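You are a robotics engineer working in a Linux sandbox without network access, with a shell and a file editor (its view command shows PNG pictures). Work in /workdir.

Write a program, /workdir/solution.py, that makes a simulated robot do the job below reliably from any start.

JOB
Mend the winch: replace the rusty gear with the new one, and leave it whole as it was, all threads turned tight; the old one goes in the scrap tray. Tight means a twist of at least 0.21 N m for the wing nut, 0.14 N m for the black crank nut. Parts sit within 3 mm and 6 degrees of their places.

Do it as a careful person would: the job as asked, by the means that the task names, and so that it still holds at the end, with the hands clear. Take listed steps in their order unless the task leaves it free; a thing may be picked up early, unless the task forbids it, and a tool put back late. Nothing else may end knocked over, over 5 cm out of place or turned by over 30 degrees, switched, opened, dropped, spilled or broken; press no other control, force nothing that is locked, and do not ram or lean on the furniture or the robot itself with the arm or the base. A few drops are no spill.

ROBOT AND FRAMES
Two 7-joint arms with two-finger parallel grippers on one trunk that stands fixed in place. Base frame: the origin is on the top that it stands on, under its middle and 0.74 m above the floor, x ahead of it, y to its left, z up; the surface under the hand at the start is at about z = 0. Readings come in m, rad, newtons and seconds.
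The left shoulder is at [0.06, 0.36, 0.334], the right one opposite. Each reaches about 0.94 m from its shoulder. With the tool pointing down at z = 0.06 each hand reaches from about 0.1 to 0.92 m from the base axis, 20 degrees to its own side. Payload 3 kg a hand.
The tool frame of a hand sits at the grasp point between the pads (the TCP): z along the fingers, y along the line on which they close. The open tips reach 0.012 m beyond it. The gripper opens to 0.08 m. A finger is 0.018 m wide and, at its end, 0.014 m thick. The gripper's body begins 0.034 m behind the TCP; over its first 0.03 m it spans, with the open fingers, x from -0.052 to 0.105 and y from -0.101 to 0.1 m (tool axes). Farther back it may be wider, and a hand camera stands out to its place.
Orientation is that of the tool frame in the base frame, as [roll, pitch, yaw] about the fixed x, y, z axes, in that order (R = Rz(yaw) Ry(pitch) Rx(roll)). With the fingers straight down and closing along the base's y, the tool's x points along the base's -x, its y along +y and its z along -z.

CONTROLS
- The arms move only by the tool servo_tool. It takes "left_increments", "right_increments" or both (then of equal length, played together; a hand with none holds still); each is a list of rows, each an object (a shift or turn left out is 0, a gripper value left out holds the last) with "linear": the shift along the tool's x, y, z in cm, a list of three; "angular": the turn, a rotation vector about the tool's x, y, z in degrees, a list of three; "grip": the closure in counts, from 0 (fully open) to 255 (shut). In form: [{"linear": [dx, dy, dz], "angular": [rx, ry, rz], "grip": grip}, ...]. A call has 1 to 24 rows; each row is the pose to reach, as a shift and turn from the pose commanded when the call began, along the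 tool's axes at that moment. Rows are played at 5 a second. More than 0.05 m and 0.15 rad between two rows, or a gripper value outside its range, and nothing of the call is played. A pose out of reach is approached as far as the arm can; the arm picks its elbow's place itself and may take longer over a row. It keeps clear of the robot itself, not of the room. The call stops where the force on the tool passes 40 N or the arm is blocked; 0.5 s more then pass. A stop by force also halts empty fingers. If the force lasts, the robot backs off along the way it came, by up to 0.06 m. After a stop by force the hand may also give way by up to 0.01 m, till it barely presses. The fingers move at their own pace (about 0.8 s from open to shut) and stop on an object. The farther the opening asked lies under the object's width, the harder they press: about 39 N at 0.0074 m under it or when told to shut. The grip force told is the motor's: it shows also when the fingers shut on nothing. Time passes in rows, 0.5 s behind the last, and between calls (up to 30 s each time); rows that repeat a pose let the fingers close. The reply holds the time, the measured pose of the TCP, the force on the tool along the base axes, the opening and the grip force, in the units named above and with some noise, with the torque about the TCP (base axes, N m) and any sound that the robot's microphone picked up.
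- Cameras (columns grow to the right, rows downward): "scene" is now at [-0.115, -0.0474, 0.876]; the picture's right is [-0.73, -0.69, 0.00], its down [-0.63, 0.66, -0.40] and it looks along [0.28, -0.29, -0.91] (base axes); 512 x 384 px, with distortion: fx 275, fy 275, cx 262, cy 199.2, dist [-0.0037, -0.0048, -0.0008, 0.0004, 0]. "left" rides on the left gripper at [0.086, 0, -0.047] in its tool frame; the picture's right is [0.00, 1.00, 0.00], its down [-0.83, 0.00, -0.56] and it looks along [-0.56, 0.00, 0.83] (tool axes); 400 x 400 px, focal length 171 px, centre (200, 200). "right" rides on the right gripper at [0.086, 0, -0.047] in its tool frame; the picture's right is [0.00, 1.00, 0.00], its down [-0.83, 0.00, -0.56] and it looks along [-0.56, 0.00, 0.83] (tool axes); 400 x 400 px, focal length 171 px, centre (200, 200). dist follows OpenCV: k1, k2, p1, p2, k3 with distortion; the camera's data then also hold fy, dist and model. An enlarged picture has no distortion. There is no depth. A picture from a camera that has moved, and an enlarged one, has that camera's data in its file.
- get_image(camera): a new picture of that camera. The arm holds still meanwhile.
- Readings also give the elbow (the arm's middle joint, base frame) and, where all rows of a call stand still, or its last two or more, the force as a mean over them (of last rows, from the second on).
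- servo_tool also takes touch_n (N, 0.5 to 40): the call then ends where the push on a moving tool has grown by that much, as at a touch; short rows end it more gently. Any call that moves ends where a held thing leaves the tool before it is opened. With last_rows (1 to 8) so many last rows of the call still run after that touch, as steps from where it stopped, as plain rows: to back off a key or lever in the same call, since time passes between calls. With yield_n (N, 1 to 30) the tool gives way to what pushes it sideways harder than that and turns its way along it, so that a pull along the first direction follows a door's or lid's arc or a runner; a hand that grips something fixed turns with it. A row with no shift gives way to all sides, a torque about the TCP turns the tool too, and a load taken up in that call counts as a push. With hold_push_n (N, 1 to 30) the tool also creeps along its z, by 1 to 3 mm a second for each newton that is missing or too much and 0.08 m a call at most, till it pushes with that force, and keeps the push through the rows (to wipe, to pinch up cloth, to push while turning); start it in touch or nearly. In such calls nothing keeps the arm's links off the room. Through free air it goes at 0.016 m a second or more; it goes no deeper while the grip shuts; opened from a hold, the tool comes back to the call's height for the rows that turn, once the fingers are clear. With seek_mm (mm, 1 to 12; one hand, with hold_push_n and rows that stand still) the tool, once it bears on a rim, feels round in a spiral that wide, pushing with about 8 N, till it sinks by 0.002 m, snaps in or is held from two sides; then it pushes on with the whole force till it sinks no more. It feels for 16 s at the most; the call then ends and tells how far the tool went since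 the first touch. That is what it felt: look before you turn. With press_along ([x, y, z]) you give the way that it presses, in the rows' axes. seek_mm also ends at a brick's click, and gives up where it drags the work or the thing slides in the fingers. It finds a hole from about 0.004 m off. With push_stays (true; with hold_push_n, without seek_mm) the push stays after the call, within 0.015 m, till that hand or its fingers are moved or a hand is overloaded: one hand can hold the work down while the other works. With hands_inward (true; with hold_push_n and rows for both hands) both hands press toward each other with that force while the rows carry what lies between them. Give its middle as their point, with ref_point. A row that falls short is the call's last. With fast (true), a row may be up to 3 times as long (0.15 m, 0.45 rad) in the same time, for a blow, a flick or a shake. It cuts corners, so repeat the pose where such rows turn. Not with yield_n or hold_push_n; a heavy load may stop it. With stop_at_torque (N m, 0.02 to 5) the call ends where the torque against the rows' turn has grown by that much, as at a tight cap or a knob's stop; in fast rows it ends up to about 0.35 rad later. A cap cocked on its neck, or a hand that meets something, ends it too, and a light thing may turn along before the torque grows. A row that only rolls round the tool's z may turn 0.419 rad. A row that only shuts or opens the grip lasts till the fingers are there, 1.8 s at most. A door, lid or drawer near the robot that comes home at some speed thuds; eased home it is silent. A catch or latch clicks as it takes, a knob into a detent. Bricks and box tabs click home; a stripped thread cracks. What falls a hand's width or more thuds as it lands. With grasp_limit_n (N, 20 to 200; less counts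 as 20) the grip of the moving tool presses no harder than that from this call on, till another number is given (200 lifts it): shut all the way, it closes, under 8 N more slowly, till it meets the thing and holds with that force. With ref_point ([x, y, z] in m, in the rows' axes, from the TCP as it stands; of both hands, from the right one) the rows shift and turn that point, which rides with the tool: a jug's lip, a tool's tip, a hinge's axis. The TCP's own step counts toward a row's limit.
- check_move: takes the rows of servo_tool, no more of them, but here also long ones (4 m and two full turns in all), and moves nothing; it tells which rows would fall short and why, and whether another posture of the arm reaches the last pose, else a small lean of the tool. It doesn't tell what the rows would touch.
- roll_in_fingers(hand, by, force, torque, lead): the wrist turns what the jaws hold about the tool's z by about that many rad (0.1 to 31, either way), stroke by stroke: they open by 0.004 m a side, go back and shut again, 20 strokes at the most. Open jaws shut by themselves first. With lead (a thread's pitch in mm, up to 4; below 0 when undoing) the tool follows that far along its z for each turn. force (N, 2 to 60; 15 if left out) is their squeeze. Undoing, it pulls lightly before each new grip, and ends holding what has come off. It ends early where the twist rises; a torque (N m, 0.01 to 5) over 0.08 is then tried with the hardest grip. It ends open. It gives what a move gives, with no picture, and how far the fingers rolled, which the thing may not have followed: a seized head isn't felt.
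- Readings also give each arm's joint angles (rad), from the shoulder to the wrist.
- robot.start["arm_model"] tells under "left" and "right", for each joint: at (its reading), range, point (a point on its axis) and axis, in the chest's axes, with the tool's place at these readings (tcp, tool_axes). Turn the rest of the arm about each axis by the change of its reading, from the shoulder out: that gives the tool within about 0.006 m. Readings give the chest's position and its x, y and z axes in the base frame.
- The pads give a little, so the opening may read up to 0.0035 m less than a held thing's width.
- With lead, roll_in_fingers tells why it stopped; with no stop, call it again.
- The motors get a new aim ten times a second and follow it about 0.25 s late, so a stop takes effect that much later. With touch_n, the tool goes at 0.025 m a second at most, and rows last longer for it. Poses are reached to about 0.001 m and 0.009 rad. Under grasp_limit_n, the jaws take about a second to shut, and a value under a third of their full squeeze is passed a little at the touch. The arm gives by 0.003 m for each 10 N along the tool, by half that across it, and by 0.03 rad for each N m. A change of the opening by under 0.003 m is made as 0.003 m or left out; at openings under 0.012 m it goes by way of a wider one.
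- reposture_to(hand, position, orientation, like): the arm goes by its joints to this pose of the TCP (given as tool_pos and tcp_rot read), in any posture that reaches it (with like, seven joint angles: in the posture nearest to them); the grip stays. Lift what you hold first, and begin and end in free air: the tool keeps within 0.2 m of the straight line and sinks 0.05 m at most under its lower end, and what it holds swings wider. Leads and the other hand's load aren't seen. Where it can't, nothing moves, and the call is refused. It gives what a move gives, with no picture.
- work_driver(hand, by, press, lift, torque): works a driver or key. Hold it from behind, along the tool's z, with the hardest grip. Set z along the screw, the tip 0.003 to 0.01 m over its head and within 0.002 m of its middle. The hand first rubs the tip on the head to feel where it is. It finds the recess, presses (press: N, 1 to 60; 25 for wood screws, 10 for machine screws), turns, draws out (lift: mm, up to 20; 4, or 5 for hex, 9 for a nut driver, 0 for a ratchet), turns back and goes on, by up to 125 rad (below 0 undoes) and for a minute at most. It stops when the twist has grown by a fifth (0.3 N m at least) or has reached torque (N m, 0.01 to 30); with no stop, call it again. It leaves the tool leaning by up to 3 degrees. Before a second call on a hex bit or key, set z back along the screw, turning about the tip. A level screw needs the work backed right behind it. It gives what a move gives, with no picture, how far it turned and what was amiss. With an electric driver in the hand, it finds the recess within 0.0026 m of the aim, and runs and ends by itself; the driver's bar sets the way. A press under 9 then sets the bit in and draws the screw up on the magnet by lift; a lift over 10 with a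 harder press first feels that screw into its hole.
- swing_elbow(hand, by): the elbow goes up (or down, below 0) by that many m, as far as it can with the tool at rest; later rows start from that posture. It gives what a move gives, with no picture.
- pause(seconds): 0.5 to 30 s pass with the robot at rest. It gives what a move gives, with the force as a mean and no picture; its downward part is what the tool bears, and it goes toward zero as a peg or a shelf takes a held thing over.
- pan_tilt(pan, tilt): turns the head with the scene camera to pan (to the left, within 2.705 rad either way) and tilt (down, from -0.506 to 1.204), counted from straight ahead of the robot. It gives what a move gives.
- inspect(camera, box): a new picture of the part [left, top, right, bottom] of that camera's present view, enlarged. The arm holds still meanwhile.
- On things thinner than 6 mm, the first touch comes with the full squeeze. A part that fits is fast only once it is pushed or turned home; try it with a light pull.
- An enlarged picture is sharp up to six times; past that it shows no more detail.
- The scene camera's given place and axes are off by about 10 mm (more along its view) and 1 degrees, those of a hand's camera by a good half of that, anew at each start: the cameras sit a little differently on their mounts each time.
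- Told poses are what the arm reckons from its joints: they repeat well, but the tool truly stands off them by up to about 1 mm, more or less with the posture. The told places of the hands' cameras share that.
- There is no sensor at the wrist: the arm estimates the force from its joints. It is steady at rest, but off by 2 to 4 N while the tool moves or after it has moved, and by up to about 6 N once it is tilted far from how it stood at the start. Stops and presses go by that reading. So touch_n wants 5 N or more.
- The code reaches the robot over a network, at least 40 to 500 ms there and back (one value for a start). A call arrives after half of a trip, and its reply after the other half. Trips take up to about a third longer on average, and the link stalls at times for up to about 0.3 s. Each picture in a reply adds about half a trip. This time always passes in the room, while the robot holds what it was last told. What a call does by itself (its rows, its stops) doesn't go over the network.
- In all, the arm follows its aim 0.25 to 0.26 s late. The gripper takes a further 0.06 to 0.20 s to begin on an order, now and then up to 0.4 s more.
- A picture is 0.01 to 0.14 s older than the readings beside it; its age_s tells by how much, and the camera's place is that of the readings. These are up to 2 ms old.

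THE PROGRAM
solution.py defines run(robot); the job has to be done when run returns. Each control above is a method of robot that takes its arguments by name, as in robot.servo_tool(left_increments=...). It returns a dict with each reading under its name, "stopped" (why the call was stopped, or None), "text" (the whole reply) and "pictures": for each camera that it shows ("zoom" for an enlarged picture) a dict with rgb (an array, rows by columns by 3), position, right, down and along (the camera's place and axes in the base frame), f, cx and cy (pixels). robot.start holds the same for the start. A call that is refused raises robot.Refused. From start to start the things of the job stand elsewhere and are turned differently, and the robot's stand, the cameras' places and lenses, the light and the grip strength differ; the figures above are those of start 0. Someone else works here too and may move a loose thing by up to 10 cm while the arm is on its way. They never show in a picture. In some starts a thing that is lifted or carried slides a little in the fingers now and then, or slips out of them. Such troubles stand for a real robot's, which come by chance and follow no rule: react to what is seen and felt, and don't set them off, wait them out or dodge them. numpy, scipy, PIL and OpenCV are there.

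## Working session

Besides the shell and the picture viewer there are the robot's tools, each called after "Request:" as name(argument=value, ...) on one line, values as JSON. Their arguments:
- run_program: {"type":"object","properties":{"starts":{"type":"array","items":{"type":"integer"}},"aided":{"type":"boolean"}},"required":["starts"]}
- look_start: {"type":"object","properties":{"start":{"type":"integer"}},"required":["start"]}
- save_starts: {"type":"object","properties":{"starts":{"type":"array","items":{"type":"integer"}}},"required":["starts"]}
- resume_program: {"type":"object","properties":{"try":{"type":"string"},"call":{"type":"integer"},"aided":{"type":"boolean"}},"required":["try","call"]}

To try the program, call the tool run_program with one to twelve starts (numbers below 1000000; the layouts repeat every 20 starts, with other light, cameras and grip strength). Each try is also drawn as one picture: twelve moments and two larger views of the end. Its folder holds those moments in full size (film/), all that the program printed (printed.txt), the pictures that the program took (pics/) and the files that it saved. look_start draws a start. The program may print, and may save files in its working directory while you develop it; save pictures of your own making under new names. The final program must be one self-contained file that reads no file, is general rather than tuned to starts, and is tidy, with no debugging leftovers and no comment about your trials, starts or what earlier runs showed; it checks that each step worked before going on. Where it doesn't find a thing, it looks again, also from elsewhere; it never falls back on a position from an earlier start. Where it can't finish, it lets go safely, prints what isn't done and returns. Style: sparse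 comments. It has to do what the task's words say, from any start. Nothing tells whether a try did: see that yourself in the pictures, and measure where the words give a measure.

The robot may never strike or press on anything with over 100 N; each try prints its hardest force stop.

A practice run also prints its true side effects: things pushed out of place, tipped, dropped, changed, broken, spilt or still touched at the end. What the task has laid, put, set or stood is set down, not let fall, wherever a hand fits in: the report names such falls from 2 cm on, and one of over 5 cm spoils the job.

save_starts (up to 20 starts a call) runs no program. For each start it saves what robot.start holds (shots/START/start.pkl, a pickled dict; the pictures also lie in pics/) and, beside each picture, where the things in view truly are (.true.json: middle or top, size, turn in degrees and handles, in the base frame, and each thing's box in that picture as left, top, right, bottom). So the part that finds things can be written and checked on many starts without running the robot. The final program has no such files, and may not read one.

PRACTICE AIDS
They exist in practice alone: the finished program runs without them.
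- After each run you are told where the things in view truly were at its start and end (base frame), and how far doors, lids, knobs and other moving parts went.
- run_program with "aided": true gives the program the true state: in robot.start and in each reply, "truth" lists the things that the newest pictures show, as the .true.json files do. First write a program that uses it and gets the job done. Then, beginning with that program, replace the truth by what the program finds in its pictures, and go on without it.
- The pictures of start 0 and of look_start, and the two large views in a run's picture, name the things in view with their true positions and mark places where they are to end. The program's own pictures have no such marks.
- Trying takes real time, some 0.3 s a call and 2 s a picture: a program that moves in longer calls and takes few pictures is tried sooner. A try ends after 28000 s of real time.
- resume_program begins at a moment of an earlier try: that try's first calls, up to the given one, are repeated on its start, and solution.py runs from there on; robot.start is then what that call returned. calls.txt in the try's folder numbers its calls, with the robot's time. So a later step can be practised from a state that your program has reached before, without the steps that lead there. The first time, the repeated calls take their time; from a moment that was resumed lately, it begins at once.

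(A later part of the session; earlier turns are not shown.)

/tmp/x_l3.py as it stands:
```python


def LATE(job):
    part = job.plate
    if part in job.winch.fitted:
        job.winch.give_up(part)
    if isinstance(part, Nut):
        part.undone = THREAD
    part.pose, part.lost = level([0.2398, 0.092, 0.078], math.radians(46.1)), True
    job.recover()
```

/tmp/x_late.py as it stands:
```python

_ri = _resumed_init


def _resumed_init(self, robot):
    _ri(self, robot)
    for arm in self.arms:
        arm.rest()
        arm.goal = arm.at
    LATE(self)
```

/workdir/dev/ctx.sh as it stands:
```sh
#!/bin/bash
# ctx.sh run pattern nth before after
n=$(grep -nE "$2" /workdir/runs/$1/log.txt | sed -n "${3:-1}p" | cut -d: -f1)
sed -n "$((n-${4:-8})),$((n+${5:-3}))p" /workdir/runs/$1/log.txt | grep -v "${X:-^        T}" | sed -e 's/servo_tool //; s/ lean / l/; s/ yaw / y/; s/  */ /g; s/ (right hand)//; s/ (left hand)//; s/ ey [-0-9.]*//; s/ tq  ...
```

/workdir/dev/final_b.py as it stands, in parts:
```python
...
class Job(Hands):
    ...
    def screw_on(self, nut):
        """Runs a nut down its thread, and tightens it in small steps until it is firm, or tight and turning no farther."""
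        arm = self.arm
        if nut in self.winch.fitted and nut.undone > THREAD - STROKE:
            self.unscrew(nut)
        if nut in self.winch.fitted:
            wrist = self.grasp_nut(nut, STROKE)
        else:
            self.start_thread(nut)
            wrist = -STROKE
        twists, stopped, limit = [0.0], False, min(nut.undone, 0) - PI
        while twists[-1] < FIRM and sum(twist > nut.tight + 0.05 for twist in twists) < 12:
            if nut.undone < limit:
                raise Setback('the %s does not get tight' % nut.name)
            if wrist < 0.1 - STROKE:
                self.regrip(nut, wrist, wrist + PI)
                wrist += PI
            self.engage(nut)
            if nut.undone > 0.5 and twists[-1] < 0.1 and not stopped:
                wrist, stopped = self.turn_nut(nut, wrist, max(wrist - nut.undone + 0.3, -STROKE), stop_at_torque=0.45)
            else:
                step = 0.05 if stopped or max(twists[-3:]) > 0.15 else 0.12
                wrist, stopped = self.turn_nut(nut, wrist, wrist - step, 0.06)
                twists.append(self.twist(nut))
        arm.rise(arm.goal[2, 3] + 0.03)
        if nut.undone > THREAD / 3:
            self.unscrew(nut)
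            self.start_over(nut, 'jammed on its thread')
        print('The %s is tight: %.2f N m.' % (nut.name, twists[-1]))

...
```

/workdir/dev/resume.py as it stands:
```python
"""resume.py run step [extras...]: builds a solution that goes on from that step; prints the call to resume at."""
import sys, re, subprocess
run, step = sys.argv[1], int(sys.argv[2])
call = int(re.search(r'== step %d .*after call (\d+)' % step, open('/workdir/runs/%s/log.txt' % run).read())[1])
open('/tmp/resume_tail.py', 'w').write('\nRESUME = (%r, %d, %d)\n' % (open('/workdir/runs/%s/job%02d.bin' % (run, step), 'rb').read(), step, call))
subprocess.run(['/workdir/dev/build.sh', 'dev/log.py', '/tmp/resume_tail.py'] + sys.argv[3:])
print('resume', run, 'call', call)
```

```bash
cd /workdir && W=230 X=NOTHING dev/ctx.sh 093_start359 'did not follow the hand' 1 26 3; echo; echo ======; W=210 X=NOTHING dev/ctx.sh 093_start367 'met something on its way' 1 22 8
```

```text
 > grasp left winch 
 #36 right=11 t85 [303.7 -611.3 329.9] y-1.0 l0.0 f[-0. 2. -1.] w 80.0 q3 0.15 q2 -0.63
 #37 left_=12 t88 [372.8 295.2 171.5] y-65.9 l2.9 f[ 1. -0. -0.] w 80.0 q3 0.04 q2 -0.41
 #38 left_=8 t91 [324.4 180.5 134.6] y-97.7 l5.5 f[ 1. -1. -0.] w 80.0 q3 0.07 q2 -0.26
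 #39 left_=5 t93 [281.1 66.0 134.7] y-125.7 l8.5 f[ 1. -2. -0.] w 80.0 q3 0.12 q2 -0.12
 #40 left_=5 t95 [240.6 -48.7 134.8] y-148.4 l11.2 f[ 1. -1. -1.] w 65.0 q3 0.21 q2 0.08
 #42 inspect camer=left box=[72, 52, 356, 336]
 match n3034 [206.9 -67.1 0.1] y-148.0 l0.0 q 0.74 (1.9s)
 #43 left_=1 t99 [240.5 -46.6 134.7] y-148.2 l11.3 f[ 1. -2. -2.] w 65.0 q3 0.21 q2 0.07
 #44 left_=6 touch=12 t102 [240.7 -46.4 92.4] y-147.7 l11.3 f[-0. -2. -0.] w 65.0 q3 0.23 q2 0.20
 #46 inspect camer=left box=[47, 59, 387, 399]
 match n3034 [207.0 -67.2 0.1] y-148.0 l0.0 q 0.71 (2.0s)
 #47 left_=1 t106 [240.6 -46.3 92.5] y-147.8 l11.3 f[-0. -2. -0.] w 65.0 q3 0.23 q2 0.20
 #48 left_=7 touch=8 t108 [240.4 -46.4 68.2] y-147.8 l11.3 f[ 0. -0. -0.] w 65.0 q3 0.24 q2 0.28
 #49 left_=1 t110 [240.4 -46.5 68.3] y-147.8 l11.3 f[0. 0. 0.] w 51.8 q3 0.24 q2 0.28
 #50 left_=6 t112 [247.0 -46.3 68.1] y-148.8 l11.3 f[ 3. -1. -1.] w 51.8 q3 0.24 q2 0.28 STOP row 5:  limit at 40 N 
 T winch frame [0.213, -0.067, 0.055] y-149.0 t0 z0.0
 T winch cover plate [0.213, -0.067, 0.06] y-149.0 t0 z0.054
 T winch crank [0.206, -0.112, 0.106] y-149.0 t2 z0.08
 T wing nut [0.278, -0.028, 0.067] y-149.0 t0 z0.058
 T black crank nut [0.188, -0.082, 0.108] y-149.0 t0 z0.1
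 T rusty gear [0.188, -0.082, 0.056] y-149.0 t0 z0.012
 #51 left_=1 t113 [245.9 -45.9 68.0] y-148.8 l11.3 f[ 0. 0. -1.] w 65.9 q3 0.24 q2 0.28
 #52 left_=1 t114 [245.7 -46.0 97.8] y-148.7 l11.3 f[ 1. -0. -1.] w 65.9 q3 0.24 q2 0.19
 #54 inspect camer=left box=[47, 56, 390, 399]
 match n3034 [212.9 -66.6 -0.1] y-148.9 l0.1 q 0.69 (2.4s)
!! Trying again: the winch did not follow the hand
 > recover
 #55 left_=1 t118 [246.0 -45.9 97.8] y-148.8 l11.3 f[ 1. -0. -1.] w 71.7 q3 0.24 q2 0.19
 #56 left_=2 t120 [246.2 -46.3 155.6] y-148.7 l11.3 f[ 2. -0. -0.] w 71.7 q3 0.24 q2 0.02

======
 match n1074 [392.3 -319.5 0.0] y-121.8 l0.0 q 0.84 (0.9s)
 match n1074 [392.5 -319.6 0.2] y-121.7 l0.6 q 0.85 (1.9s)
 second 0.83 [392.3 -319.5 0.0] y-121.8 l0.0
 > choose cover plate 
 plan ('right', '[-30.0 0.0 15.5] y180.0 l0.0', '[322.4 104.8 54.0] yaw -76.6 lean 0.0')
 > grasp right cover plate 
 #390 right=18 t854 [409.1 -293.5 134.9] y58.0 l0.1 f[2. 0. 1.] w 64.8 q3 0.08 q2 -0.15
 #392 inspect camer=right box=[86, 7, 309, 230]
 match n1074 [392.3 -319.7 0.0] y-121.8 l0.0 q 0.76 (0.4s)
 #393 right=1 t857 [408.9 -293.4 134.9] y58.3 l0.2 f[2. 0. 1.] w 64.8 q3 0.08 q2 -0.15
 #394 right=12 touch=12 t862 [409.3 -293.7 40.6] y58.3 l0.2 f[1. 1. 2.] w 64.8 q3 0.04 q2 0.23
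 #396 inspect camer=right box=[48, 0, 347, 299]
 match n1074 [392.3 -319.9 0.0] y-121.8 l0.0 q 0.74 (0.3s)
 #397 right=1 t865 [409.2 -293.8 40.7] y58.3 l0.2 f[1. 1. 2.] w 64.8 q3 0.04 q2 0.23
 #398 right=8 touch=8 t868 [409.0 -293.9 15.5] y58.3 l0.2 f[1. 2. 1.] w 64.8 q3 0.01 q2 0.33
 #399 right=1 t870 [408.8 -294.0 15.6] y58.3 l0.2 f[-0. 2. 2.] w 51.6 q3 0.01 q2 0.33
 > lift right cover plate
 #400 right=4 touch=12 t871 [409.1 -293.5 33.5] y58.3 l0.3 f[ 2. 0. -4.] w 51.6 q3 0.03 q2 0.26
 > align cover plate 0.0570
 #401 right=24 t873 [382.7 -238.6 68.4] y66.2 l0.2 f[ 0. -0. -1.] w 22.0 q3 0.10 q2 0.10 STOP row 5: the held thing left the tool; the commanded pose is now the measured one
 SLID? winch cover plate [ 24.8 -25.7 52.9] tilt 0 vs 0.4
 T winch cover plate [0.384, -0.3, 0.006] y-119.0 t0 z0.0
!! Trying again: the right arm met something on its way
 > recover
 > lift right cover plate
 #402 right=4 touch=12 t875 [382.7 -238.3 86.5] y66.2 l0.3 f[0. 1. 0.] w 0.0 q3 0.12 q2 0.02
 SLID? winch cover plate [ 25.1 -25.6 71.1] tilt 0 vs 0.5
!! Trying again: the cover plate slipped out of the fingers
 > recover
 #403 right=1 t876 [382.6 -238.3 86.3] y66.2 l0.2 f[0. 1. 0.] w 6.0 q3 0.12 q2 0.02
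 #404 right=3 t877 [382.1 -238.4 155.1] y66.2 l0.3 f[ 0. -0. 0.] w 6.0 q3 0.12 q2 -0.26
```

```bash
cd /workdir && sed -i "s/(nut.name, twists\[-1\]))/(nut.name, max(twists)))/" src/80_job.py && grep -n "is tight" src/80_job.py && dev/build.sh && cp solution.py dev/final_b.py && grep -c 'truth\|_Log\|open(' solution.py; ls runs | sed 's/.*start//' | sort -n | uniq | awk '$1>=350' | tr '\n' ' '
```

```text
379:        print('The %s is tight: %.2f N m.' % (nut.name, max(twists)))
2064 solution.py
0
350 351 352 353 354 355 356 357 358 359 367 368 
```

Request:
run_program(starts=[400,401,402,403,404,405,406,407,408,409,417,418])

```text
start 400: the program ran to its end; ended at 1418 s after 747 calls; force stops 0; side effects: none; picture: runs/094_start400/film.png
truly, at the start (base frame, m): winch frame middle [0.201, -0.168, 0.055], turned -136.0 degrees; new gear middle [0.354, -0.372, 0.044], turned -142.0 degrees; winch cover plate middle [0.201, -0.168, 0.06], turned -136.0 degrees; winch crank middle [0.204, -0.214, 0.106], turned -136.0 degrees; black crank nut middle [0.18, -0.188, 0.108], turned -136.0 degrees; winch scrap top [0.384, -0.506, 0.004], turned -118.0 degrees; oil can middle [0.63, 0.18, 0.093], turned -75.0 degrees; leaflet middle [0.597, -0.23, 0.133], turned -87.0 degrees; scrap tray middle [0.384, -0.506, 0.018], turned -118.0 degrees
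truly, at the end (base frame, m): winch frame middle [0.205, -0.164, 0.055], turned -136.0 degrees; new gear middle [0.184, -0.184, 0.056], turned -133.0 degrees; winch cover plate middle [0.205, -0.165, 0.06], turned -136.0 degrees; winch crank middle [0.21, -0.208, 0.106], turned -133.0 degrees; wing nut middle [0.26, -0.111, 0.067], turned -42.0 degrees; black crank nut middle [0.184, -0.184, 0.108], turned 40.0 degrees; rusty gear middle [0.384, -0.506, 0.048], turned -177.0 degrees; winch scrap top [0.384, -0.506, 0.004], turned -118.0 degrees; scrap tray middle [0.384, -0.506, 0.018], turned -118.0 degrees; oil can middle [0.63, 0.18, 0.093], turned -75.0 degrees
Trying again: the wing nut slipped out of the fingers
The wing nut is tight: 0.69 N m.
The wing nut is tight: 0.54 N m.
The black nut is tight: 0.45 N m.
The winch is mended.

start 401: the program ran to its end; ended at 1530 s after 786 calls; force stops 0; side effects: none; picture: runs/094_start401/film.png
truly, at the start (base frame, m): winch frame middle [0.261, -0.226, 0.055], turned -57.0 degrees; new gear middle [0.308, -0.413, 0.044], turned 23.0 degrees; winch cover plate middle [0.261, -0.226, 0.06], turned -57.0 degrees; winch crank middle [0.307, -0.23, 0.106], turned -57.0 degrees; wing nut middle [0.303, -0.289, 0.067], turned -57.0 degrees; black crank nut middle [0.277, -0.25, 0.108], turned -57.0 degrees; rusty gear middle [0.277, -0.25, 0.056], turned -57.0 degrees; winch scrap top [0.237, -0.622, 0.004], turned -93.0 degrees; leaflet middle [0.491, -0.352, 0.133], turned -85.0 degrees; oil can middle [0.58, 0.13, 0.093], turned -75.0 degrees; scrap tray middle [0.237, -0.622, 0.018], turned -93.0 degrees
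truly, at the end (base frame, m): winch frame middle [0.259, -0.22, 0.055], turned -57.0 degrees; new gear middle [0.275, -0.245, 0.056], turned 125.0 degrees; winch cover plate middle [0.26, -0.221, 0.06], turned -57.0 degrees; winch crank middle [0.304, -0.225, 0.106], turned -55.0 degrees; wing nut middle [0.218, -0.157, 0.067], turned -61.0 degrees; wing nut middle [0.301, -0.284, 0.067], turned -58.0 degrees; black crank nut middle [0.275, -0.245, 0.108], turned -52.0 degrees; rusty gear middle [0.236, -0.622, 0.048], turned 147.0 degrees; scrap tray middle [0.237, -0.622, 0.018], turned -93.0 degrees; leaflet middle [0.491, -0.352, 0.133], turned -85.0 degrees; wire brush middle [0.57, -0.77, 0.02], turned -98.0 degrees
The wing nut is tight: 0.65 N m.
The wing nut is tight: 0.63 N m.
The black nut is tight: 0.59 N m.
The winch is mended.

start 402: the program ran to its end; ended at 1544 s after 778 calls; force stops 0; side effects: none; picture: runs/094_start402/film.png
truly, at the start (base frame, m): winch frame middle [0.313, -0.315, 0.055], turned -79.0 degrees; new gear middle [0.402, -0.164, 0.044], turned 114.0 degrees; winch cover plate middle [0.313, -0.315, 0.06], turned -79.0 degrees; winch crank middle [0.353, -0.337, 0.106], turned -79.0 degrees; wing nut middle [0.298, -0.24, 0.067], turned -79.0 degrees; wing nut middle [0.327, -0.39, 0.067], turned -79.0 degrees; black crank nut middle [0.318, -0.343, 0.108], turned -79.0 degrees; rusty gear middle [0.318, -0.343, 0.056], turned -79.0 degrees; winch scrap top [0.232, -0.55, 0.004], turned -71.0 degrees; scrap tray middle [0.232, -0.55, 0.018], turned -71.0 degrees; leaflet middle [0.594, -0.271, 0.133], turned -92.0 degrees; oil can middle [0.63, 0.18, 0.093], turned -75.0 degrees; wire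 brush middle [0.62, -0.72, 0.02], turned -98.0 degrees
truly, at the end (base frame, m): winch frame middle [0.321, -0.308, 0.055], turned -78.0 degrees; new gear middle [0.326, -0.337, 0.056], turned 103.0 degrees; winch cover plate middle [0.32, -0.308, 0.06], turned -78.0 degrees; winch crank middle [0.361, -0.329, 0.106], turned -78.0 degrees; wing nut middle [0.304, -0.234, 0.067], turned -50.0 degrees; wing nut middle [0.337, -0.383, 0.067], turned -74.0 degrees; black crank nut middle [0.327, -0.337, 0.108], turned -64.0 degrees; rusty gear middle [0.266, -0.561, 0.048], turned -131.0 degrees; winch scrap top [0.232, -0.55, 0.004], turned -71.0 degrees; scrap tray middle [0.232, -0.55, 0.018], turned -71.0 degrees; oil can middle [0.63, 0.18, 0.093], turned -75.0 degrees
Trying again: the cover plate slipped out of the fingers
The wing nut is tight: 0.63 N m.
Trying again: the wing nut slipped out of the fingers
The wing nut is tight: 0.51 N m.
The black nut is tight: 0.55 N m.
The winch is mended.

start 403: the program ran to its end; ended at 1302 s after 697 calls; force stops 0; side effects: none; picture: runs/094_start403/film.png
truly, at the start (base frame, m): winch frame middle [0.294, 0.166, 0.055], turned -24.0 degrees; new gear middle [0.313, 0.014, 0.044], turned 132.0 degrees; winch cover plate middle [0.294, 0.166, 0.06], turned -24.0 degrees; winch crank middle [0.335, 0.187, 0.106], turned -24.0 degrees; wing nut middle [0.224, 0.196, 0.067], turned -24.0 degrees; wing nut middle [0.364, 0.136, 0.067], turned -24.0 degrees; black crank nut middle [0.321, 0.154, 0.108], turned -24.0 degrees; rusty gear middle [0.321, 0.155, 0.056], turned -24.0 degrees; winch scrap top [0.23, -0.154, 0.004], turned -162.0 degrees; leaflet middle [0.599, 0.17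, 0.133], turned -84.0 degrees; oil can middle [0.63, 0.58, 0.093], turned -75.0 degrees; scrap tray middle [0.23, -0.154, 0.018], turned -162.0 degrees
truly, at the end (base frame, m): winch frame middle [0.31, 0.157, 0.055], turned -23.0 degrees; new gear middle [0.336, 0.146, 0.056], turned 159.0 degrees; winch cover plate middle [0.309, 0.157, 0.06], turned -23.0 degrees; winch crank middle [0.349, 0.178, 0.106], turned -22.0 degrees; wing nut middle [0.24, 0.187, 0.067], turned -30.0 degrees; wing nut middle [0.38, 0.127, 0.067], turned -23.0 degrees; black crank nut middle [0.336, 0.146, 0.108], turned -11.0 degrees; rusty gear middle [0.245, -0.133, 0.048], turned -42.0 degrees; winch scrap top [0.23, -0.154, 0.004], turned -162.0 degrees; wire brush middle [0.62, -0.32, 0.02], turned -98.0 degrees; oil can middle [0.63, 0.58, 0.093], turned -75.0 degrees; scrap tray middle [0.23, -0.154, 0.018], turned -162.0 degrees
The wing nut is tight: 0.77 N m.
The wing nut is tight: 0.44 N m.
The black nut is tight: 0.58 N m.
The winch is mended.

start 404: the program ran to its end; ended at 1467 s after 753 calls; force stops 0; side effects: none; picture: runs/094_start404/film.png
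truly, at the start (base frame, m): winch frame middle [0.263, 0.213, 0.055], turned -107.0 degrees; new gear middle [0.321, 0.057, 0.044], turned 31.0 degrees; winch cover plate middle [0.263, 0.213, 0.06], turned -107.0 degrees; winch crank middle [0.288, 0.175, 0.106], turned -107.0 degrees; wing nut middle [0.286, 0.286, 0.067], turned -107.0 degrees; black crank nut middle [0.254, 0.185, 0.108], turned -107.0 degrees; winch scrap top [0.263, -0.165, 0.004], turned -174.0 degrees; leaflet middle [0.473, 0.249, 0.133], turned -94.0 degrees; oil can middle [0.63, 0.58, 0.093], turned -75.0 degrees
truly, at the end (base frame, m): winch frame middle [0.251, 0.212, 0.055], turned -102.0 degrees; new gear middle [0.245, 0.184, 0.056], turned 137.0 degrees; winch cover plate middle [0.251, 0.213, 0.06], turned -102.0 degrees; winch crank middle [0.279, 0.176, 0.106], turned -104.0 degrees; wing nut middle [0.266, 0.287, 0.067], turned -23.0 degrees; wing nut middle [0.235, 0.138, 0.068], turned -4.0 degrees; black crank nut middle [0.245, 0.184, 0.108], turned -100.0 degrees; rusty gear middle [0.283, -0.147, 0.048], turned -114.0 degrees; winch scrap top [0.263, -0.165, 0.004], turned -174.0 degrees; wire brush middle [0.62, -0.32, 0.02], turned -98.0 degrees; scrap tray middle [0.263, -0.165, 0.018], turned -174.0 degrees; oil can middle [0.63, 0.58, 0.093], turned -75.0 degrees
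The wing nut is tight: 0.49 N m.
The wing nut is tight: 0.54 N m.
The black nut is tight: 0.58 N m.
The winch is mended.

start 405: the program ran to its end; ended at 1711 s after 904 calls; force stops 0; side effects: none; picture: runs/094_start405/film.png
truly, at the start (base frame, m): winch frame middle [0.337, 0.196, 0.055], turned -95.0 degrees; new gear middle [0.358, 0.058, 0.044], turned 88.0 degrees; winch cover plate middle [0.337, 0.196, 0.06], turned -95.0 degrees; winch crank middle [0.37, 0.164, 0.106], turned -95.0 degrees; wing nut middle [0.343, 0.272, 0.067], turned -95.0 degrees; wing nut middle [0.331, 0.12, 0.067], turned -95.0 degrees; black crank nut middle [0.334, 0.167, 0.108], turned -95.0 degrees; rusty gear middle [0.335, 0.167, 0.056], turned -95.0 degrees; winch scrap top [0.291, -0.176, 0.004], turned -85.0 degrees; leaflet middle [0.557, 0.156, 0.133], turned -86.0 degrees; oil can middle [0.63, 0.58, 0.093], turned -75.0 degrees; scrap tray middle [0.291, -0.176, 0.018], turned -85.0 degrees
truly, at the end (base frame, m): winch frame middle [0.335, 0.195, 0.055], turned -94.0 degrees; new gear middle [0.333, 0.166, 0.056], turned 89.0 degrees; winch cover plate middle [0.335, 0.195, 0.06], turned -94.0 degrees; winch crank middle [0.368, 0.165, 0.106], turned -92.0 degrees; wing nut middle [0.341, 0.271, 0.067], turned -9.0 degrees; wing nut middle [0.33, 0.119, 0.067], turned -60.0 degrees; black crank nut middle [0.333, 0.166, 0.108], turned 83.0 degrees; rusty gear middle [0.307, -0.174, 0.048], turned -114.0 degrees; winch scrap top [0.291, -0.176, 0.004], turned -85.0 degrees; wire brush middle [0.62, -0.32, 0.02], turned -98.0 degrees; scrap tray middle [0.291, -0.176, 0.018], turned -85.0 degrees; oil can middle [0.63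, 0.58, 0.093], turned -75.0 degrees
The wing nut is tight: 0.51 N m.
The wing nut is tight: 0.63 N m.
Trying again: the crank does not go home
Trying again: the crank does not go home
Trying again: the crank does not go home
The black nut is tight: 0.44 N m.
The winch is mended.

start 406: the program ran to its end; ended at 1879 s after 871 calls; force stops 0; side effects: none; picture: runs/094_start406/film.png
truly, at the start (base frame, m): winch frame middle [0.212, -0.198, 0.055], turned -115.0 degrees; new gear middle [0.437, -0.259, 0.044], turned -150.0 degrees; winch cover plate middle [0.212, -0.198, 0.06], turned -115.0 degrees; winch crank middle [0.232, -0.239, 0.106], turned -115.0 degrees; wing nut middle [0.18, -0.267, 0.067], turned -115.0 degrees; black crank nut middle [0.2, -0.224, 0.108], turned -115.0 degrees; rusty gear middle [0.2, -0.224, 0.056], turned -115.0 degrees; winch scrap top [0.329, -0.464, 0.004], turned -132.0 degrees; scrap tray middle [0.329, -0.464, 0.018], turned -132.0 degrees; leaflet middle [0.617, -0.241, 0.133], turned -89.0 degrees; oil can middle [0.63, 0.18, 0.093], turned -75.0 degrees
truly, at the end (base frame, m): winch frame middle [0.216, -0.193, 0.055], turned -115.0 degrees; new gear middle [0.204, -0.219, 0.056], turned -114.0 degrees; winch cover plate middle [0.217, -0.193, 0.06], turned -115.0 degrees; winch crank middle [0.236, -0.233, 0.106], turned -114.0 degrees; wing nut middle [0.249, -0.124, 0.067], turned -49.0 degrees; black crank nut middle [0.204, -0.219, 0.108], turned -109.0 degrees; rusty gear middle [0.356, -0.458, 0.048], turned 169.0 degrees; winch scrap top [0.329, -0.464, 0.004], turned -132.0 degrees; scrap tray middle [0.329, -0.464, 0.018], turned -132.0 degrees; oil can middle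 [0.63, 0.18, 0.093], turned -75.0 degrees
Trying again: the crank slipped out of the fingers
Trying again: the wing nut did not catch the thread
The wing nut is tight: 0.51 N m.
The wing nut is tight: 0.54 N m.
Trying again: the crank slipped out of the fingers
The black nut is tight: 0.53 N m.
The winch is mended.

start 407: the program ran to its end; ended at 1346 s after 735 calls; force stops 0; side effects: none; picture: runs/094_start407/film.png
truly, at the start (base frame, m): winch frame middle [0.324, 0.105, 0.055], turned -76.0 degrees; new gear middle [0.181, -0.246, 0.044], turned -129.0 degrees; winch cover plate middle [0.324, 0.105, 0.06], turned -76.0 degrees; winch crank middle [0.365, 0.085, 0.106], turned -76.0 degrees; wing nut middle [0.306, 0.179, 0.067], turned -76.0 degrees; wing nut middle [0.342, 0.031, 0.067], turned -76.0 degrees; black crank nut middle [0.331, 0.077, 0.108], turned -76.0 degrees; rusty gear middle [0.331, 0.077, 0.056], turned -76.0 degrees; winch scrap top [0.317, -0.123, 0.004], turned 164.0 degrees; leaflet middle [0.556, -0.039, 0.133], turned -83.0 degrees; oil can middle [0.63, 0.38, 0.093], turned -75.0 degrees; scrap tray middle [0.317, -0.123, 0.018], turned 164.0 degrees
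truly, at the end (base frame, m): winch frame middle [0.324, 0.105, 0.055], turned -76.0 degrees; new gear middle [0.33, 0.077, 0.056], turned -136.0 degrees; winch cover plate middle [0.324, 0.106, 0.06], turned -76.0 degrees; winch crank middle [0.365, 0.085, 0.106], turned -78.0 degrees; wing nut middle [0.305, 0.179, 0.067], turned -34.0 degrees; wing nut middle [0.342, 0.031, 0.067], turned -15.0 degrees; black crank nut middle [0.331, 0.077, 0.108], turned -76.0 degrees; rusty gear middle [0.316, -0.122, 0.048], turned -76.0 degrees; winch scrap top [0.317, -0.123, 0.004], turned 164.0 degrees; oil can middle [0.63, 0.38, 0.093], turned -75.0 degrees; wire brush middle [0.62, -0.52, 0.02], turned -98.0 degrees
The wing nut is tight: 0.70 N m.
The wing nut is tight: 0.43 N m.
The black nut is tight: 0.50 N m.
The winch is mended.

start 408: the program ran to its end; ended at 1613 s after 764 calls; force stops 0; side effects: none; picture: runs/094_start408/film.png
truly, at the start (base frame, m): winch frame middle [0.316, -0.208, 0.055], turned -95.0 degrees; new gear middle [0.185, -0.333, 0.044], turned 71.0 degrees; winch cover plate middle [0.316, -0.207, 0.06], turned -95.0 degrees; winch crank middle [0.349, -0.239, 0.106], turned -95.0 degrees; wing nut middle [0.322, -0.132, 0.067], turned -95.0 degrees; wing nut middle [0.309, -0.283, 0.067], turned -95.0 degrees; black crank nut middle [0.313, -0.236, 0.108], turned -95.0 degrees; rusty gear middle [0.314, -0.236, 0.056], turned -95.0 degrees; winch scrap top [0.367, -0.605, 0.004], turned -118.0 degrees; leaflet middle [0.528, -0.206, 0.133], turned -90.0 degrees; oil can middle [0.58, 0.18, 0.093], turned -75.0 degrees; scrap tray middle [0.367, -0.605, 0.018], turned -118.0 degrees
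truly, at the end (base frame, m): winch frame middle [0.316, -0.208, 0.055], turned -95.0 degrees; new gear middle [0.313, -0.236, 0.056], turned 85.0 degrees; winch cover plate middle [0.316, -0.208, 0.06], turned -95.0 degrees; winch crank middle [0.348, -0.24, 0.106], turned -96.0 degrees; wing nut middle [0.309, -0.283, 0.067], turned -63.0 degrees; black crank nut middle [0.313, -0.237, 0.108], turned -81.0 degrees; rusty gear middle [0.367, -0.606, 0.048], turned 152.0 degrees; winch scrap top [0.367, -0.605, 0.004], turned -118.0 degrees; scrap tray middle [0.367, -0.605, 0.018], turned -118.0 degrees; oil can middle [0.58, 0.18, 0.093], turned -75.0 degrees; wire brush middle [0.57, -0.72, 0.02], turned -98.0 degrees
The wing nut is tight: 0.68 N m.
Trying again: the wing nut is not where it was
The wing nut is tight: 0.56 N m.
The black nut is tight: 0.49 N m.
The winch is mended.

start 409: the program ran to its end; ended at 1415 s after 735 calls; force stops 0; side effects: none; picture: runs/094_start409/film.png
truly, at the start (base frame, m): winch frame middle [0.29, 0.096, 0.055], turned -83.0 degrees; new gear middle [0.148, 0.059, 0.044], turned -73.0 degrees; winch cover plate middle [0.29, 0.096, 0.06], turned -83.0 degrees; winch crank middle [0.329, 0.072, 0.106], turned -83.0 degrees; black crank nut middle [0.294, 0.067, 0.108], turned -83.0 degrees; winch scrap top [0.182, -0.165, 0.004], turned -3.0 degrees; leaflet middle [0.52, -0.038, 0.133], turned -86.0 degrees; oil can middle [0.58, 0.43, 0.093], turned -75.0 degrees
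truly, at the end (base frame, m): winch frame middle [0.289, 0.096, 0.055], turned -82.0 degrees; new gear middle [0.292, 0.067, 0.056], turned -80.0 degrees; winch cover plate middle [0.289, 0.096, 0.06], turned -82.0 degrees; winch crank middle [0.327, 0.073, 0.106], turned -81.0 degrees; wing nut middle [0.299, 0.02, 0.067], turned -25.0 degrees; black crank nut middle [0.293, 0.067, 0.108], turned -73.0 degrees; rusty gear middle [0.205, -0.151, 0.048], turned -123.0 degrees; winch scrap top [0.182, -0.165, 0.004], turned -3.0 degrees; wire brush middle [0.57, -0.47, 0.02], turned -98.0 degrees
The wing nut is tight: 0.78 N m.
The wing nut is tight: 0.45 N m.
The black nut is tight: 0.48 N m.
The winch is mended.

start 417: the program ran to its end; ended at 1323 s after 710 calls; force stops 0; side effects: none; picture: runs/094_start417/film.png
truly, at the start (base frame, m): winch frame middle [0.297, 0.178, 0.055], turned -73.0 degrees; new gear middle [0.429, -0.031, 0.044], turned 134.0 degrees; winch cover plate middle [0.297, 0.178, 0.06], turned -73.0 degrees; winch crank middle [0.339, 0.161, 0.106], turned -73.0 degrees; wing nut middle [0.274, 0.251, 0.067], turned -73.0 degrees; wing nut middle [0.319, 0.106, 0.067], turned -73.0 degrees; black crank nut middle [0.305, 0.151, 0.108], turned -73.0 degrees; rusty gear middle [0.305, 0.151, 0.056], turned -73.0 degrees; winch scrap top [0.194, -0.086, 0.004], turned -137.0 degrees; leaflet middle [0.585, 0.08, 0.133], turned -86.0 degrees; oil can middle [0.63, 0.48, 0.093], turned -75.0 degrees
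truly, at the end (base frame, m): winch frame middle [0.299, 0.175, 0.055], turned -72.0 degrees; new gear middle [0.308, 0.147, 0.056], turned 170.0 degrees; winch cover plate middle [0.299, 0.176, 0.06], turned -73.0 degrees; winch crank middle [0.341, 0.159, 0.106], turned -71.0 degrees; wing nut middle [0.276, 0.247, 0.067], turned -9.0 degrees; wing nut middle [0.322, 0.102, 0.067], turned -28.0 degrees; black crank nut middle [0.308, 0.147, 0.108], turned 108.0 degrees; rusty gear middle [0.185, -0.075, 0.048], turned -47.0 degrees; winch scrap top [0.194, -0.086, 0.004], turned -137.0 degrees; wire brush middle [0.62, -0.42, 0.02], turned -98.0 degrees
The wing nut is tight: 0.47 N m.
The wing nut is tight: 0.76 N m.
The black nut is tight: 0.60 N m.
The winch is mended.

start 418: the program ran to its end; ended at 1171 s after 640 calls; force stops 0; side effects: none; picture: runs/094_start418/film.png
truly, at the start (base frame, m): winch frame middle [0.121, -0.142, 0.055], turned -10.0 degrees; new gear middle [0.236, -0.359, 0.044], turned 143.0 degrees; winch cover plate middle [0.121, -0.142, 0.06], turned -10.0 degrees; winch crank middle [0.156, -0.113, 0.106], turned -10.0 degrees; wing nut middle [0.046, -0.128, 0.067], turned -10.0 degrees; black crank nut middle [0.15, -0.148, 0.108], turned -10.0 degrees; leaflet middle [0.413, -0.246, 0.133], turned -95.0 degrees; oil can middle [0.48, 0.13, 0.093], turned -75.0 degrees; wire brush middle [0.47, -0.77, 0.02], turned -98.0 degrees; scrap tray middle [0.181, -0.546, 0.018], turned -83.0 degrees
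truly, at the end (base frame, m): winch frame middle [0.256, 0.102, 0.055], turned 47.0 degrees; new gear middle [0.236, -0.359, 0.044], turned 143.0 degrees; winch cover plate middle [0.371, -0.6, 0.006], turned 0.0 degrees; winch crank middle [0.27, -0.085, 0.024], turned 0.0 degrees; wing nut middle [0.25, -0.74, 0.01], turned -29.0 degrees; black crank nut middle [0.211, -0.059, 0.008], turned -41.0 degrees; rusty gear middle [0.369, 0.202, 0.012], turned 25.0 degrees; oil can middle [0.48, 0.13, 0.093], turned -75.0 degrees
Trying again: the rusty gear slipped out of the fingers
Trying again: the rusty gear is not where it was
Trying again: the right arm fell short
Trying again: the rusty gear is not where it was
Trying again: the rusty gear is not where it was
Trying again: the scrap tray is hard to reach
Trying again: the scrap tray is hard to reach
Trying again: the right arm fell short
Stopped: too many setbacks. Not done: scrap the rusty gear, fit the new gear, fit the cover plate, fit the wing nut, fit the wing nut, fit the crank, fit the black nut, put the winch back, clear the hands.
```

View /workdir/runs/094_start418/film.png

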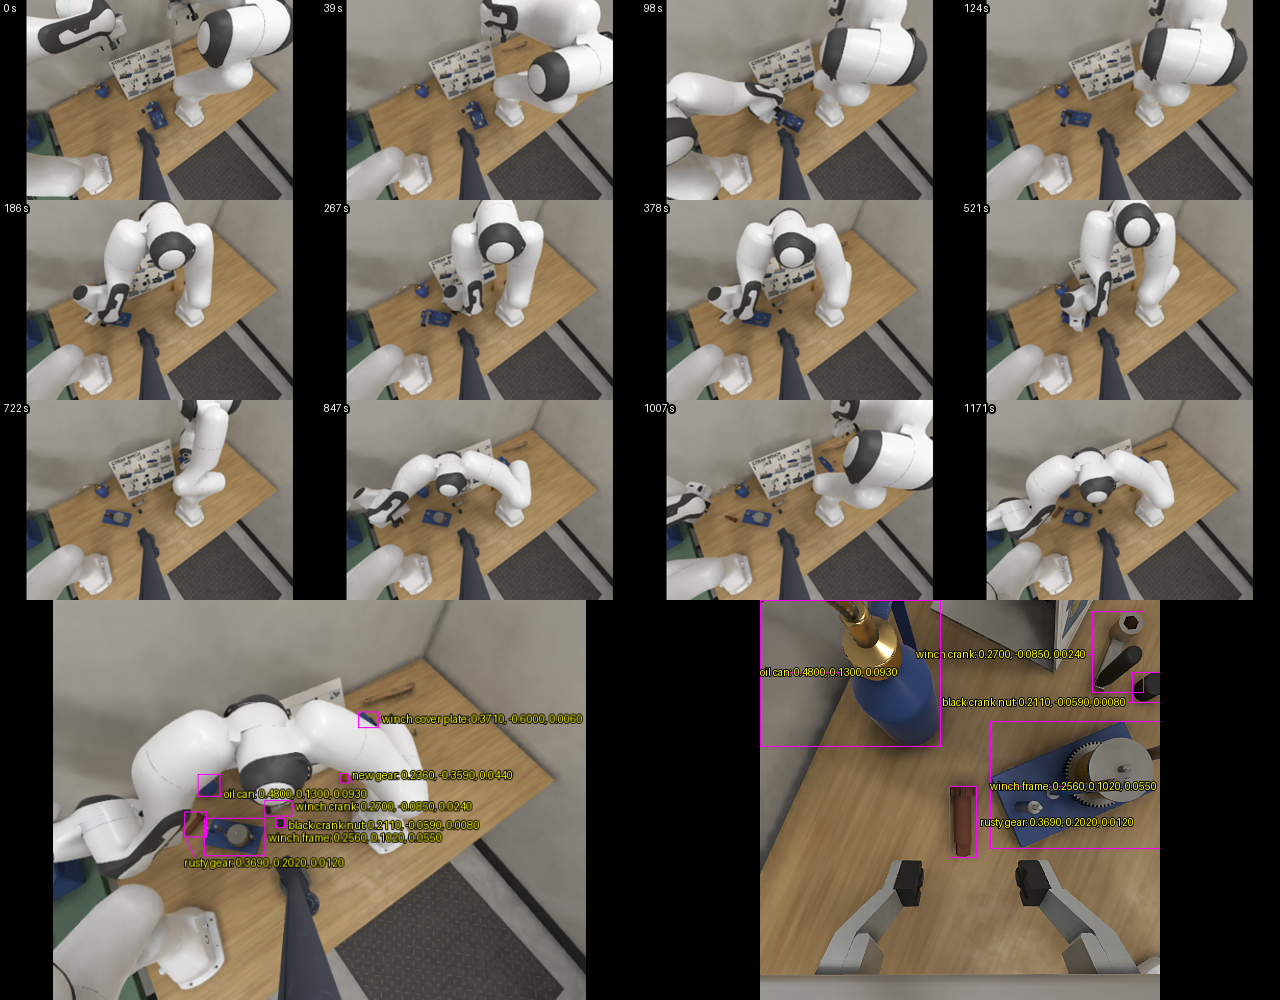

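```bash
cd /workdir && cat dev/seq.py && wc -l runs/094_start418/calls.txt && sed -n '330,345p' runs/094_start418/calls.txt | cut -c1-200
```

```text
import json,glob,os,re,sys
r='/workdir/runs/%s/'%sys.argv[1]
pics=sorted([f for f in glob.glob(r+'pics/*_zoom.json')], key=lambda f:int(os.path.basename(f).split('_')[0]))
calls=[l.split() for l in open(r+'calls.txt')]
ins=[c for c in calls if c[-1]=='inspect']
m={c[0]:(os.path.basename(p)[:-10],[round(x,3) for x in json.load(open(p))['position']]) for c,p in zip(ins,pics)}
out=''
for c in calls[int(sys.argv[2]):int(sys.argv[3]) if len(sys.argv)>3 else None]:
    out+= '%s:%s%s '%(c[0],c[1],'' if c[-1]=='servo_tool' else c[-1][:3])
    if c[0] in m: out+=str(m[c[0]])+'\n'
print(out)
640 runs/094_start418/calls.txt
330 709.5 s servo_tool
331 717.0 s servo_tool
332 719.1 s servo_tool
333 720.1 s servo_tool
334 721.6 s swing_elbow
335 722.4 s servo_tool
336 723.5 s pause
337 723.6 s inspect
338 724.2 s check_move
339 724.4 s check_move
340 724.5 s check_move
341 724.6 s check_move
342 724.8 s check_move
343 724.9 s check_move
344 725.0 s check_move
345 725.1 s check_move
```

```bash
cd /workdir && python3 dev/seq.py 094_start418 336 | sed -E 's/([0-9]+):[0-9.]+che //g' | cut -c1-260; cat dev/mont.py | head -30; cat dev/late.sh
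```

```text
337:723.6ins ('383', [0.244, -0.599, 0.075])
348:727.8 349:733.3 350:737.3 351:738.3swi 352:739.5pau 353:739.6ins ('399', [0.34, 0.063, 0.183])
354:740.9 355:743.9 356:744.9 357:750.1 358:753.9 359:756.1 360:757.2pau 361:757.3ins ('407', [0.333, -0.008, 0.247])
362:758.5pau 363:758.6ins ('409', [0.333, -0.008, 0.247])
364:760.4pau 365:760.5ins ('412', [0.333, -0.008, 0.247])
366:764.6 367:765.7pau 368:765.8ins ('415', [0.39, 0.109, 0.248])
369:768.1pau 370:768.2ins ('417', [0.39, 0.109, 0.248])
371:769.4pau 372:769.6ins ('419', [0.39, 0.109, 0.248])
373:784.7pau 374:784.8ins ('421', [0.39, 0.109, 0.248])
375:804.8 376:806.1 377:807.3pau 378:807.4ins ('426', [0.226, 0.064, 0.247])
380:816.5 381:817.6pau 382:817.7ins ('430', [0.325, -0.076, 0.254])
383:818.7 384:825.1 385:826.2pau 386:826.3ins ('434', [0.324, -0.076, 0.111])
387:827.3 388:829.5 389:830.9 390:832.7 391:833.9swi 392:835.4 393:838.4 394:840.4 395:841.3swi 396:842.7 397:843.7swi 398:847.2 399:848.1swi 400:849.2pau 401:849.3ins ('450', [0.289, 0.3, 0.126])
402:850.7 403:852.1 404:854.4 405:855.4 406:856.3swi 407:857.2 408:858.4pau 409:858.5ins ('458', [0.29, 0.3, 0.117])
410:859.8 411:860.7swi 412:862.1 413:862.9 414:863.8 415:864.5 416:865.4 417:866.3swi 418:867.3 419:868.2 420:869.3pau 421:869.4ins ('470', [0.289, 0.3, 0.226])
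422:870.6pau 423:870.7ins ('472', [0.289, 0.3, 0.226])
424:872.5pau 425:872.6ins ('474', [0.289, 0.3, 0.226])
426:874.2swi 427:875.2 428:876.0 429:876.9 430:878.0pau 431:878.1ins ('480', [0.289, 0.3, 0.226])
448:882.8swi 449:885.2 450:887.9 451:890.3 452:893.7 453:895.0swi 455:899.1 456:900.2pau 457:900.3ins ('507', [0.311, 0.304, 0.189])
458:901.3 459:906.2 460:907.3pau 461:907.4ins ('511', [0.311, 0.305, 0.086])
462:908.4 463:910.6 464:911.8 465:913.3 466:914.5 467:919.9 468:921.7 469:922.8pau 470:922.9ins ('520', [0.406, 0.299, 0.183])
471:924.4 472:929.0 473:931.2 474:932.5 475:933.3 476:934.4pau 477:934.5ins ('527', [0.404, 0.298, 0.095])
478:935.8 479:937.2 480:938.1 481:941.3 482:942.8swi 483:944.6 484:946.3swi 485:947.9 486:949.6 487:951.6 488:953.2 489:954.3pau 490:954.4ins ('541', [0.341, 0.358, 0.248])
491:955.6pau 492:955.7ins ('543', [0.341, 0.358, 0.248])
493:957.5pau 494:957.6ins ('545', [0.341, 0.358, 0.248])
495:961.8 496:963.0swi 497:964.1pau 498:964.2ins ('549', [0.321, 0.231, 0.248])
499:966.6pau 500:966.8ins ('551', [0.321, 0.231, 0.248])
501:969.1pau 502:969.2ins ('553', [0.321, 0.231, 0.248])
503:970.4pau 504:970.5ins ('555', [0.321, 0.231, 0.248])
505:986.8pau 506:986.9ins ('557', [0.321, 0.231, 0.248])
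507:1007.1 508:1008.3 509:1009.4pau 510:1009.5ins ('562', [0.464, 0.322, 0.247])
511:1011.9pau 512:1012.0ins ('564', [0.464, 0.322, 0.247])
514:1019.6 515:1020.7pau 516:1020.8ins ('568', [0.446, 0.3, 0.182])
517:1021.8 518:1026.3 519:1027.4pau 520:1027.5ins ('572', [0.446, 0.3, 0.087])
521:1028.5 522:1031.1 523:1032.3 524:1033.8 525:1035.4 526:1040.8 527:1043.7 528:1044.8pau 529:1045.0ins ('581', [0.256, 0.196, 0.088])
530:1046.4 531:1049.2 532:1050.2 533:1051.0 534:1052.1pau 535:1052.2ins ('587', [0.256, 0.197, 0.089])
536:1053.5 537:1055.0 538:1055.8 539:1058.8 540:1059.8swi 541:1060.9pau 542:1061.0ins ('595', [0.346, 0.341, 0.248])
543:1062.2pau 544:1062.3ins ('597', [0.346, 0.341, 0.248])
545:1064.2pau 546:1064.3ins ('599', [0.346, 0.341, 0.248])
547:1066.1swi 548:1069.5 549:1070.7pau 550:1070.8ins ('603', [0.318, 0.215, 0.247])
551:1073.2pau 552:1073.3ins ('605', [0.318, 0.215, 0.247])
553:1075.9 554:1077.1 555:1078.5 556:1079.7swi 557:1081.1 571:1087.9 572:1089.0pau 573:1089.1ins ('626', [0.26, 0.199, 0.182])
574:1090.1 575:1094.6 576:1095.7pau 577:1095.8ins ('630', [0.259, 0.199, 0.087])
578:1096.9 579:1099.1 580:1100.4 581:1101.8 582:1105.2 583:1106.3pau 584:1106.6ins ('637', [0.311, 0.318, 0.089])
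585:1108.0 586:1110.6 587:1111.6 588:1112.5 589:1113.6pau 590:1113.7ins ('643', [0.31, 0.318, 0.094])
591:1115.0 592:1116.7 593:1117.5 594:1118.7swi 595:1119.7 596:1120.9 597:1122.1 598:1123.3 606:1127.3 607:1129.7 608:1130.8swi 609:1133.9 610:1137.2 611:1138.2swi 612:1139.3pau 613:1139.4ins ('667', [0.356, 0.203, 0.222])
614:1140.4 615:1144.8 616:1145.9pau 617:1146.0ins ('671', [0.358, 0.201, 0.13])
618:1147.0 619:1149.2 620:1150.4 621:1151.8 622:1152.9swi 623:1153.9 624:1155.0swi 625:1156.1pau 626:1156.2ins ('680', [0.377, 0.182, 0.131])
627:1157.7 628:1160.3 629:1161.4 630:1162.2 631:1163.3pau 632:1163.4ins ('686', [0.376, 0.185, 0.136])
633:1164.6 634:1166.0 635:1166.8 636:1167.7 637:1168.7 638:1169.5 639:1170.3 640:1171.3 
import sys
from PIL import Image, ImageDraw
# mont.py out cols scale files...
out, cols, sc = sys.argv[1], int(sys.argv[2]), float(sys.argv[3])
ims=[Image.open(f).convert('RGB') for f in sys.argv[4:]]
w=int(max(i.width for i in ims)*sc); h=int(max(i.height for i in ims)*sc)
rows=(len(ims)+cols-1)//cols
M=Image.new('RGB',(w*cols,h*rows))
for k,i in enumerate(ims):
    i=i.resize((int(i.width*sc),int(i.height*sc)),Image.LANCZOS)
    ImageDraw.Draw(i).text((2,2),'/'.join(sys.argv[4+k].split('/')[-3:]),fill=(255,255,0))
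    M.paste(i,((k%cols)*w,(k//cols)*h))
M.save(out)
#!/bin/bash
# late.sh run step attr x y z yaw [extras]: resume build in which that part has just been lost there
cat > /tmp/x_l3.py <<F


def LATE(job):
    part = job.$3
    if part in job.winch.fitted:
        job.winch.give_up(part)
    if isinstance(part, Nut):
        part.undone = THREAD
    part.pose, part.lost = level([$4, $5, $6], math.radians($7)), True
    job.recover()
F
python3 /workdir/dev/resume.py $1 $2 /tmp/x_late.py /tmp/x_l3.py "${@:8}"
```

```bash
cd /workdir && P=runs/094_start418/pics; python3 dev/mont.py /tmp/m.png 6 0.52 $(for n in 399 407 417 430 434 450 458 470 480 507 511 520 527 541 545 551 562 568 572 581 587 595 603 626 630 637 643 667 680 686; do echo $P/${n}_zoom.png; done)
```

```text
(no output)
```

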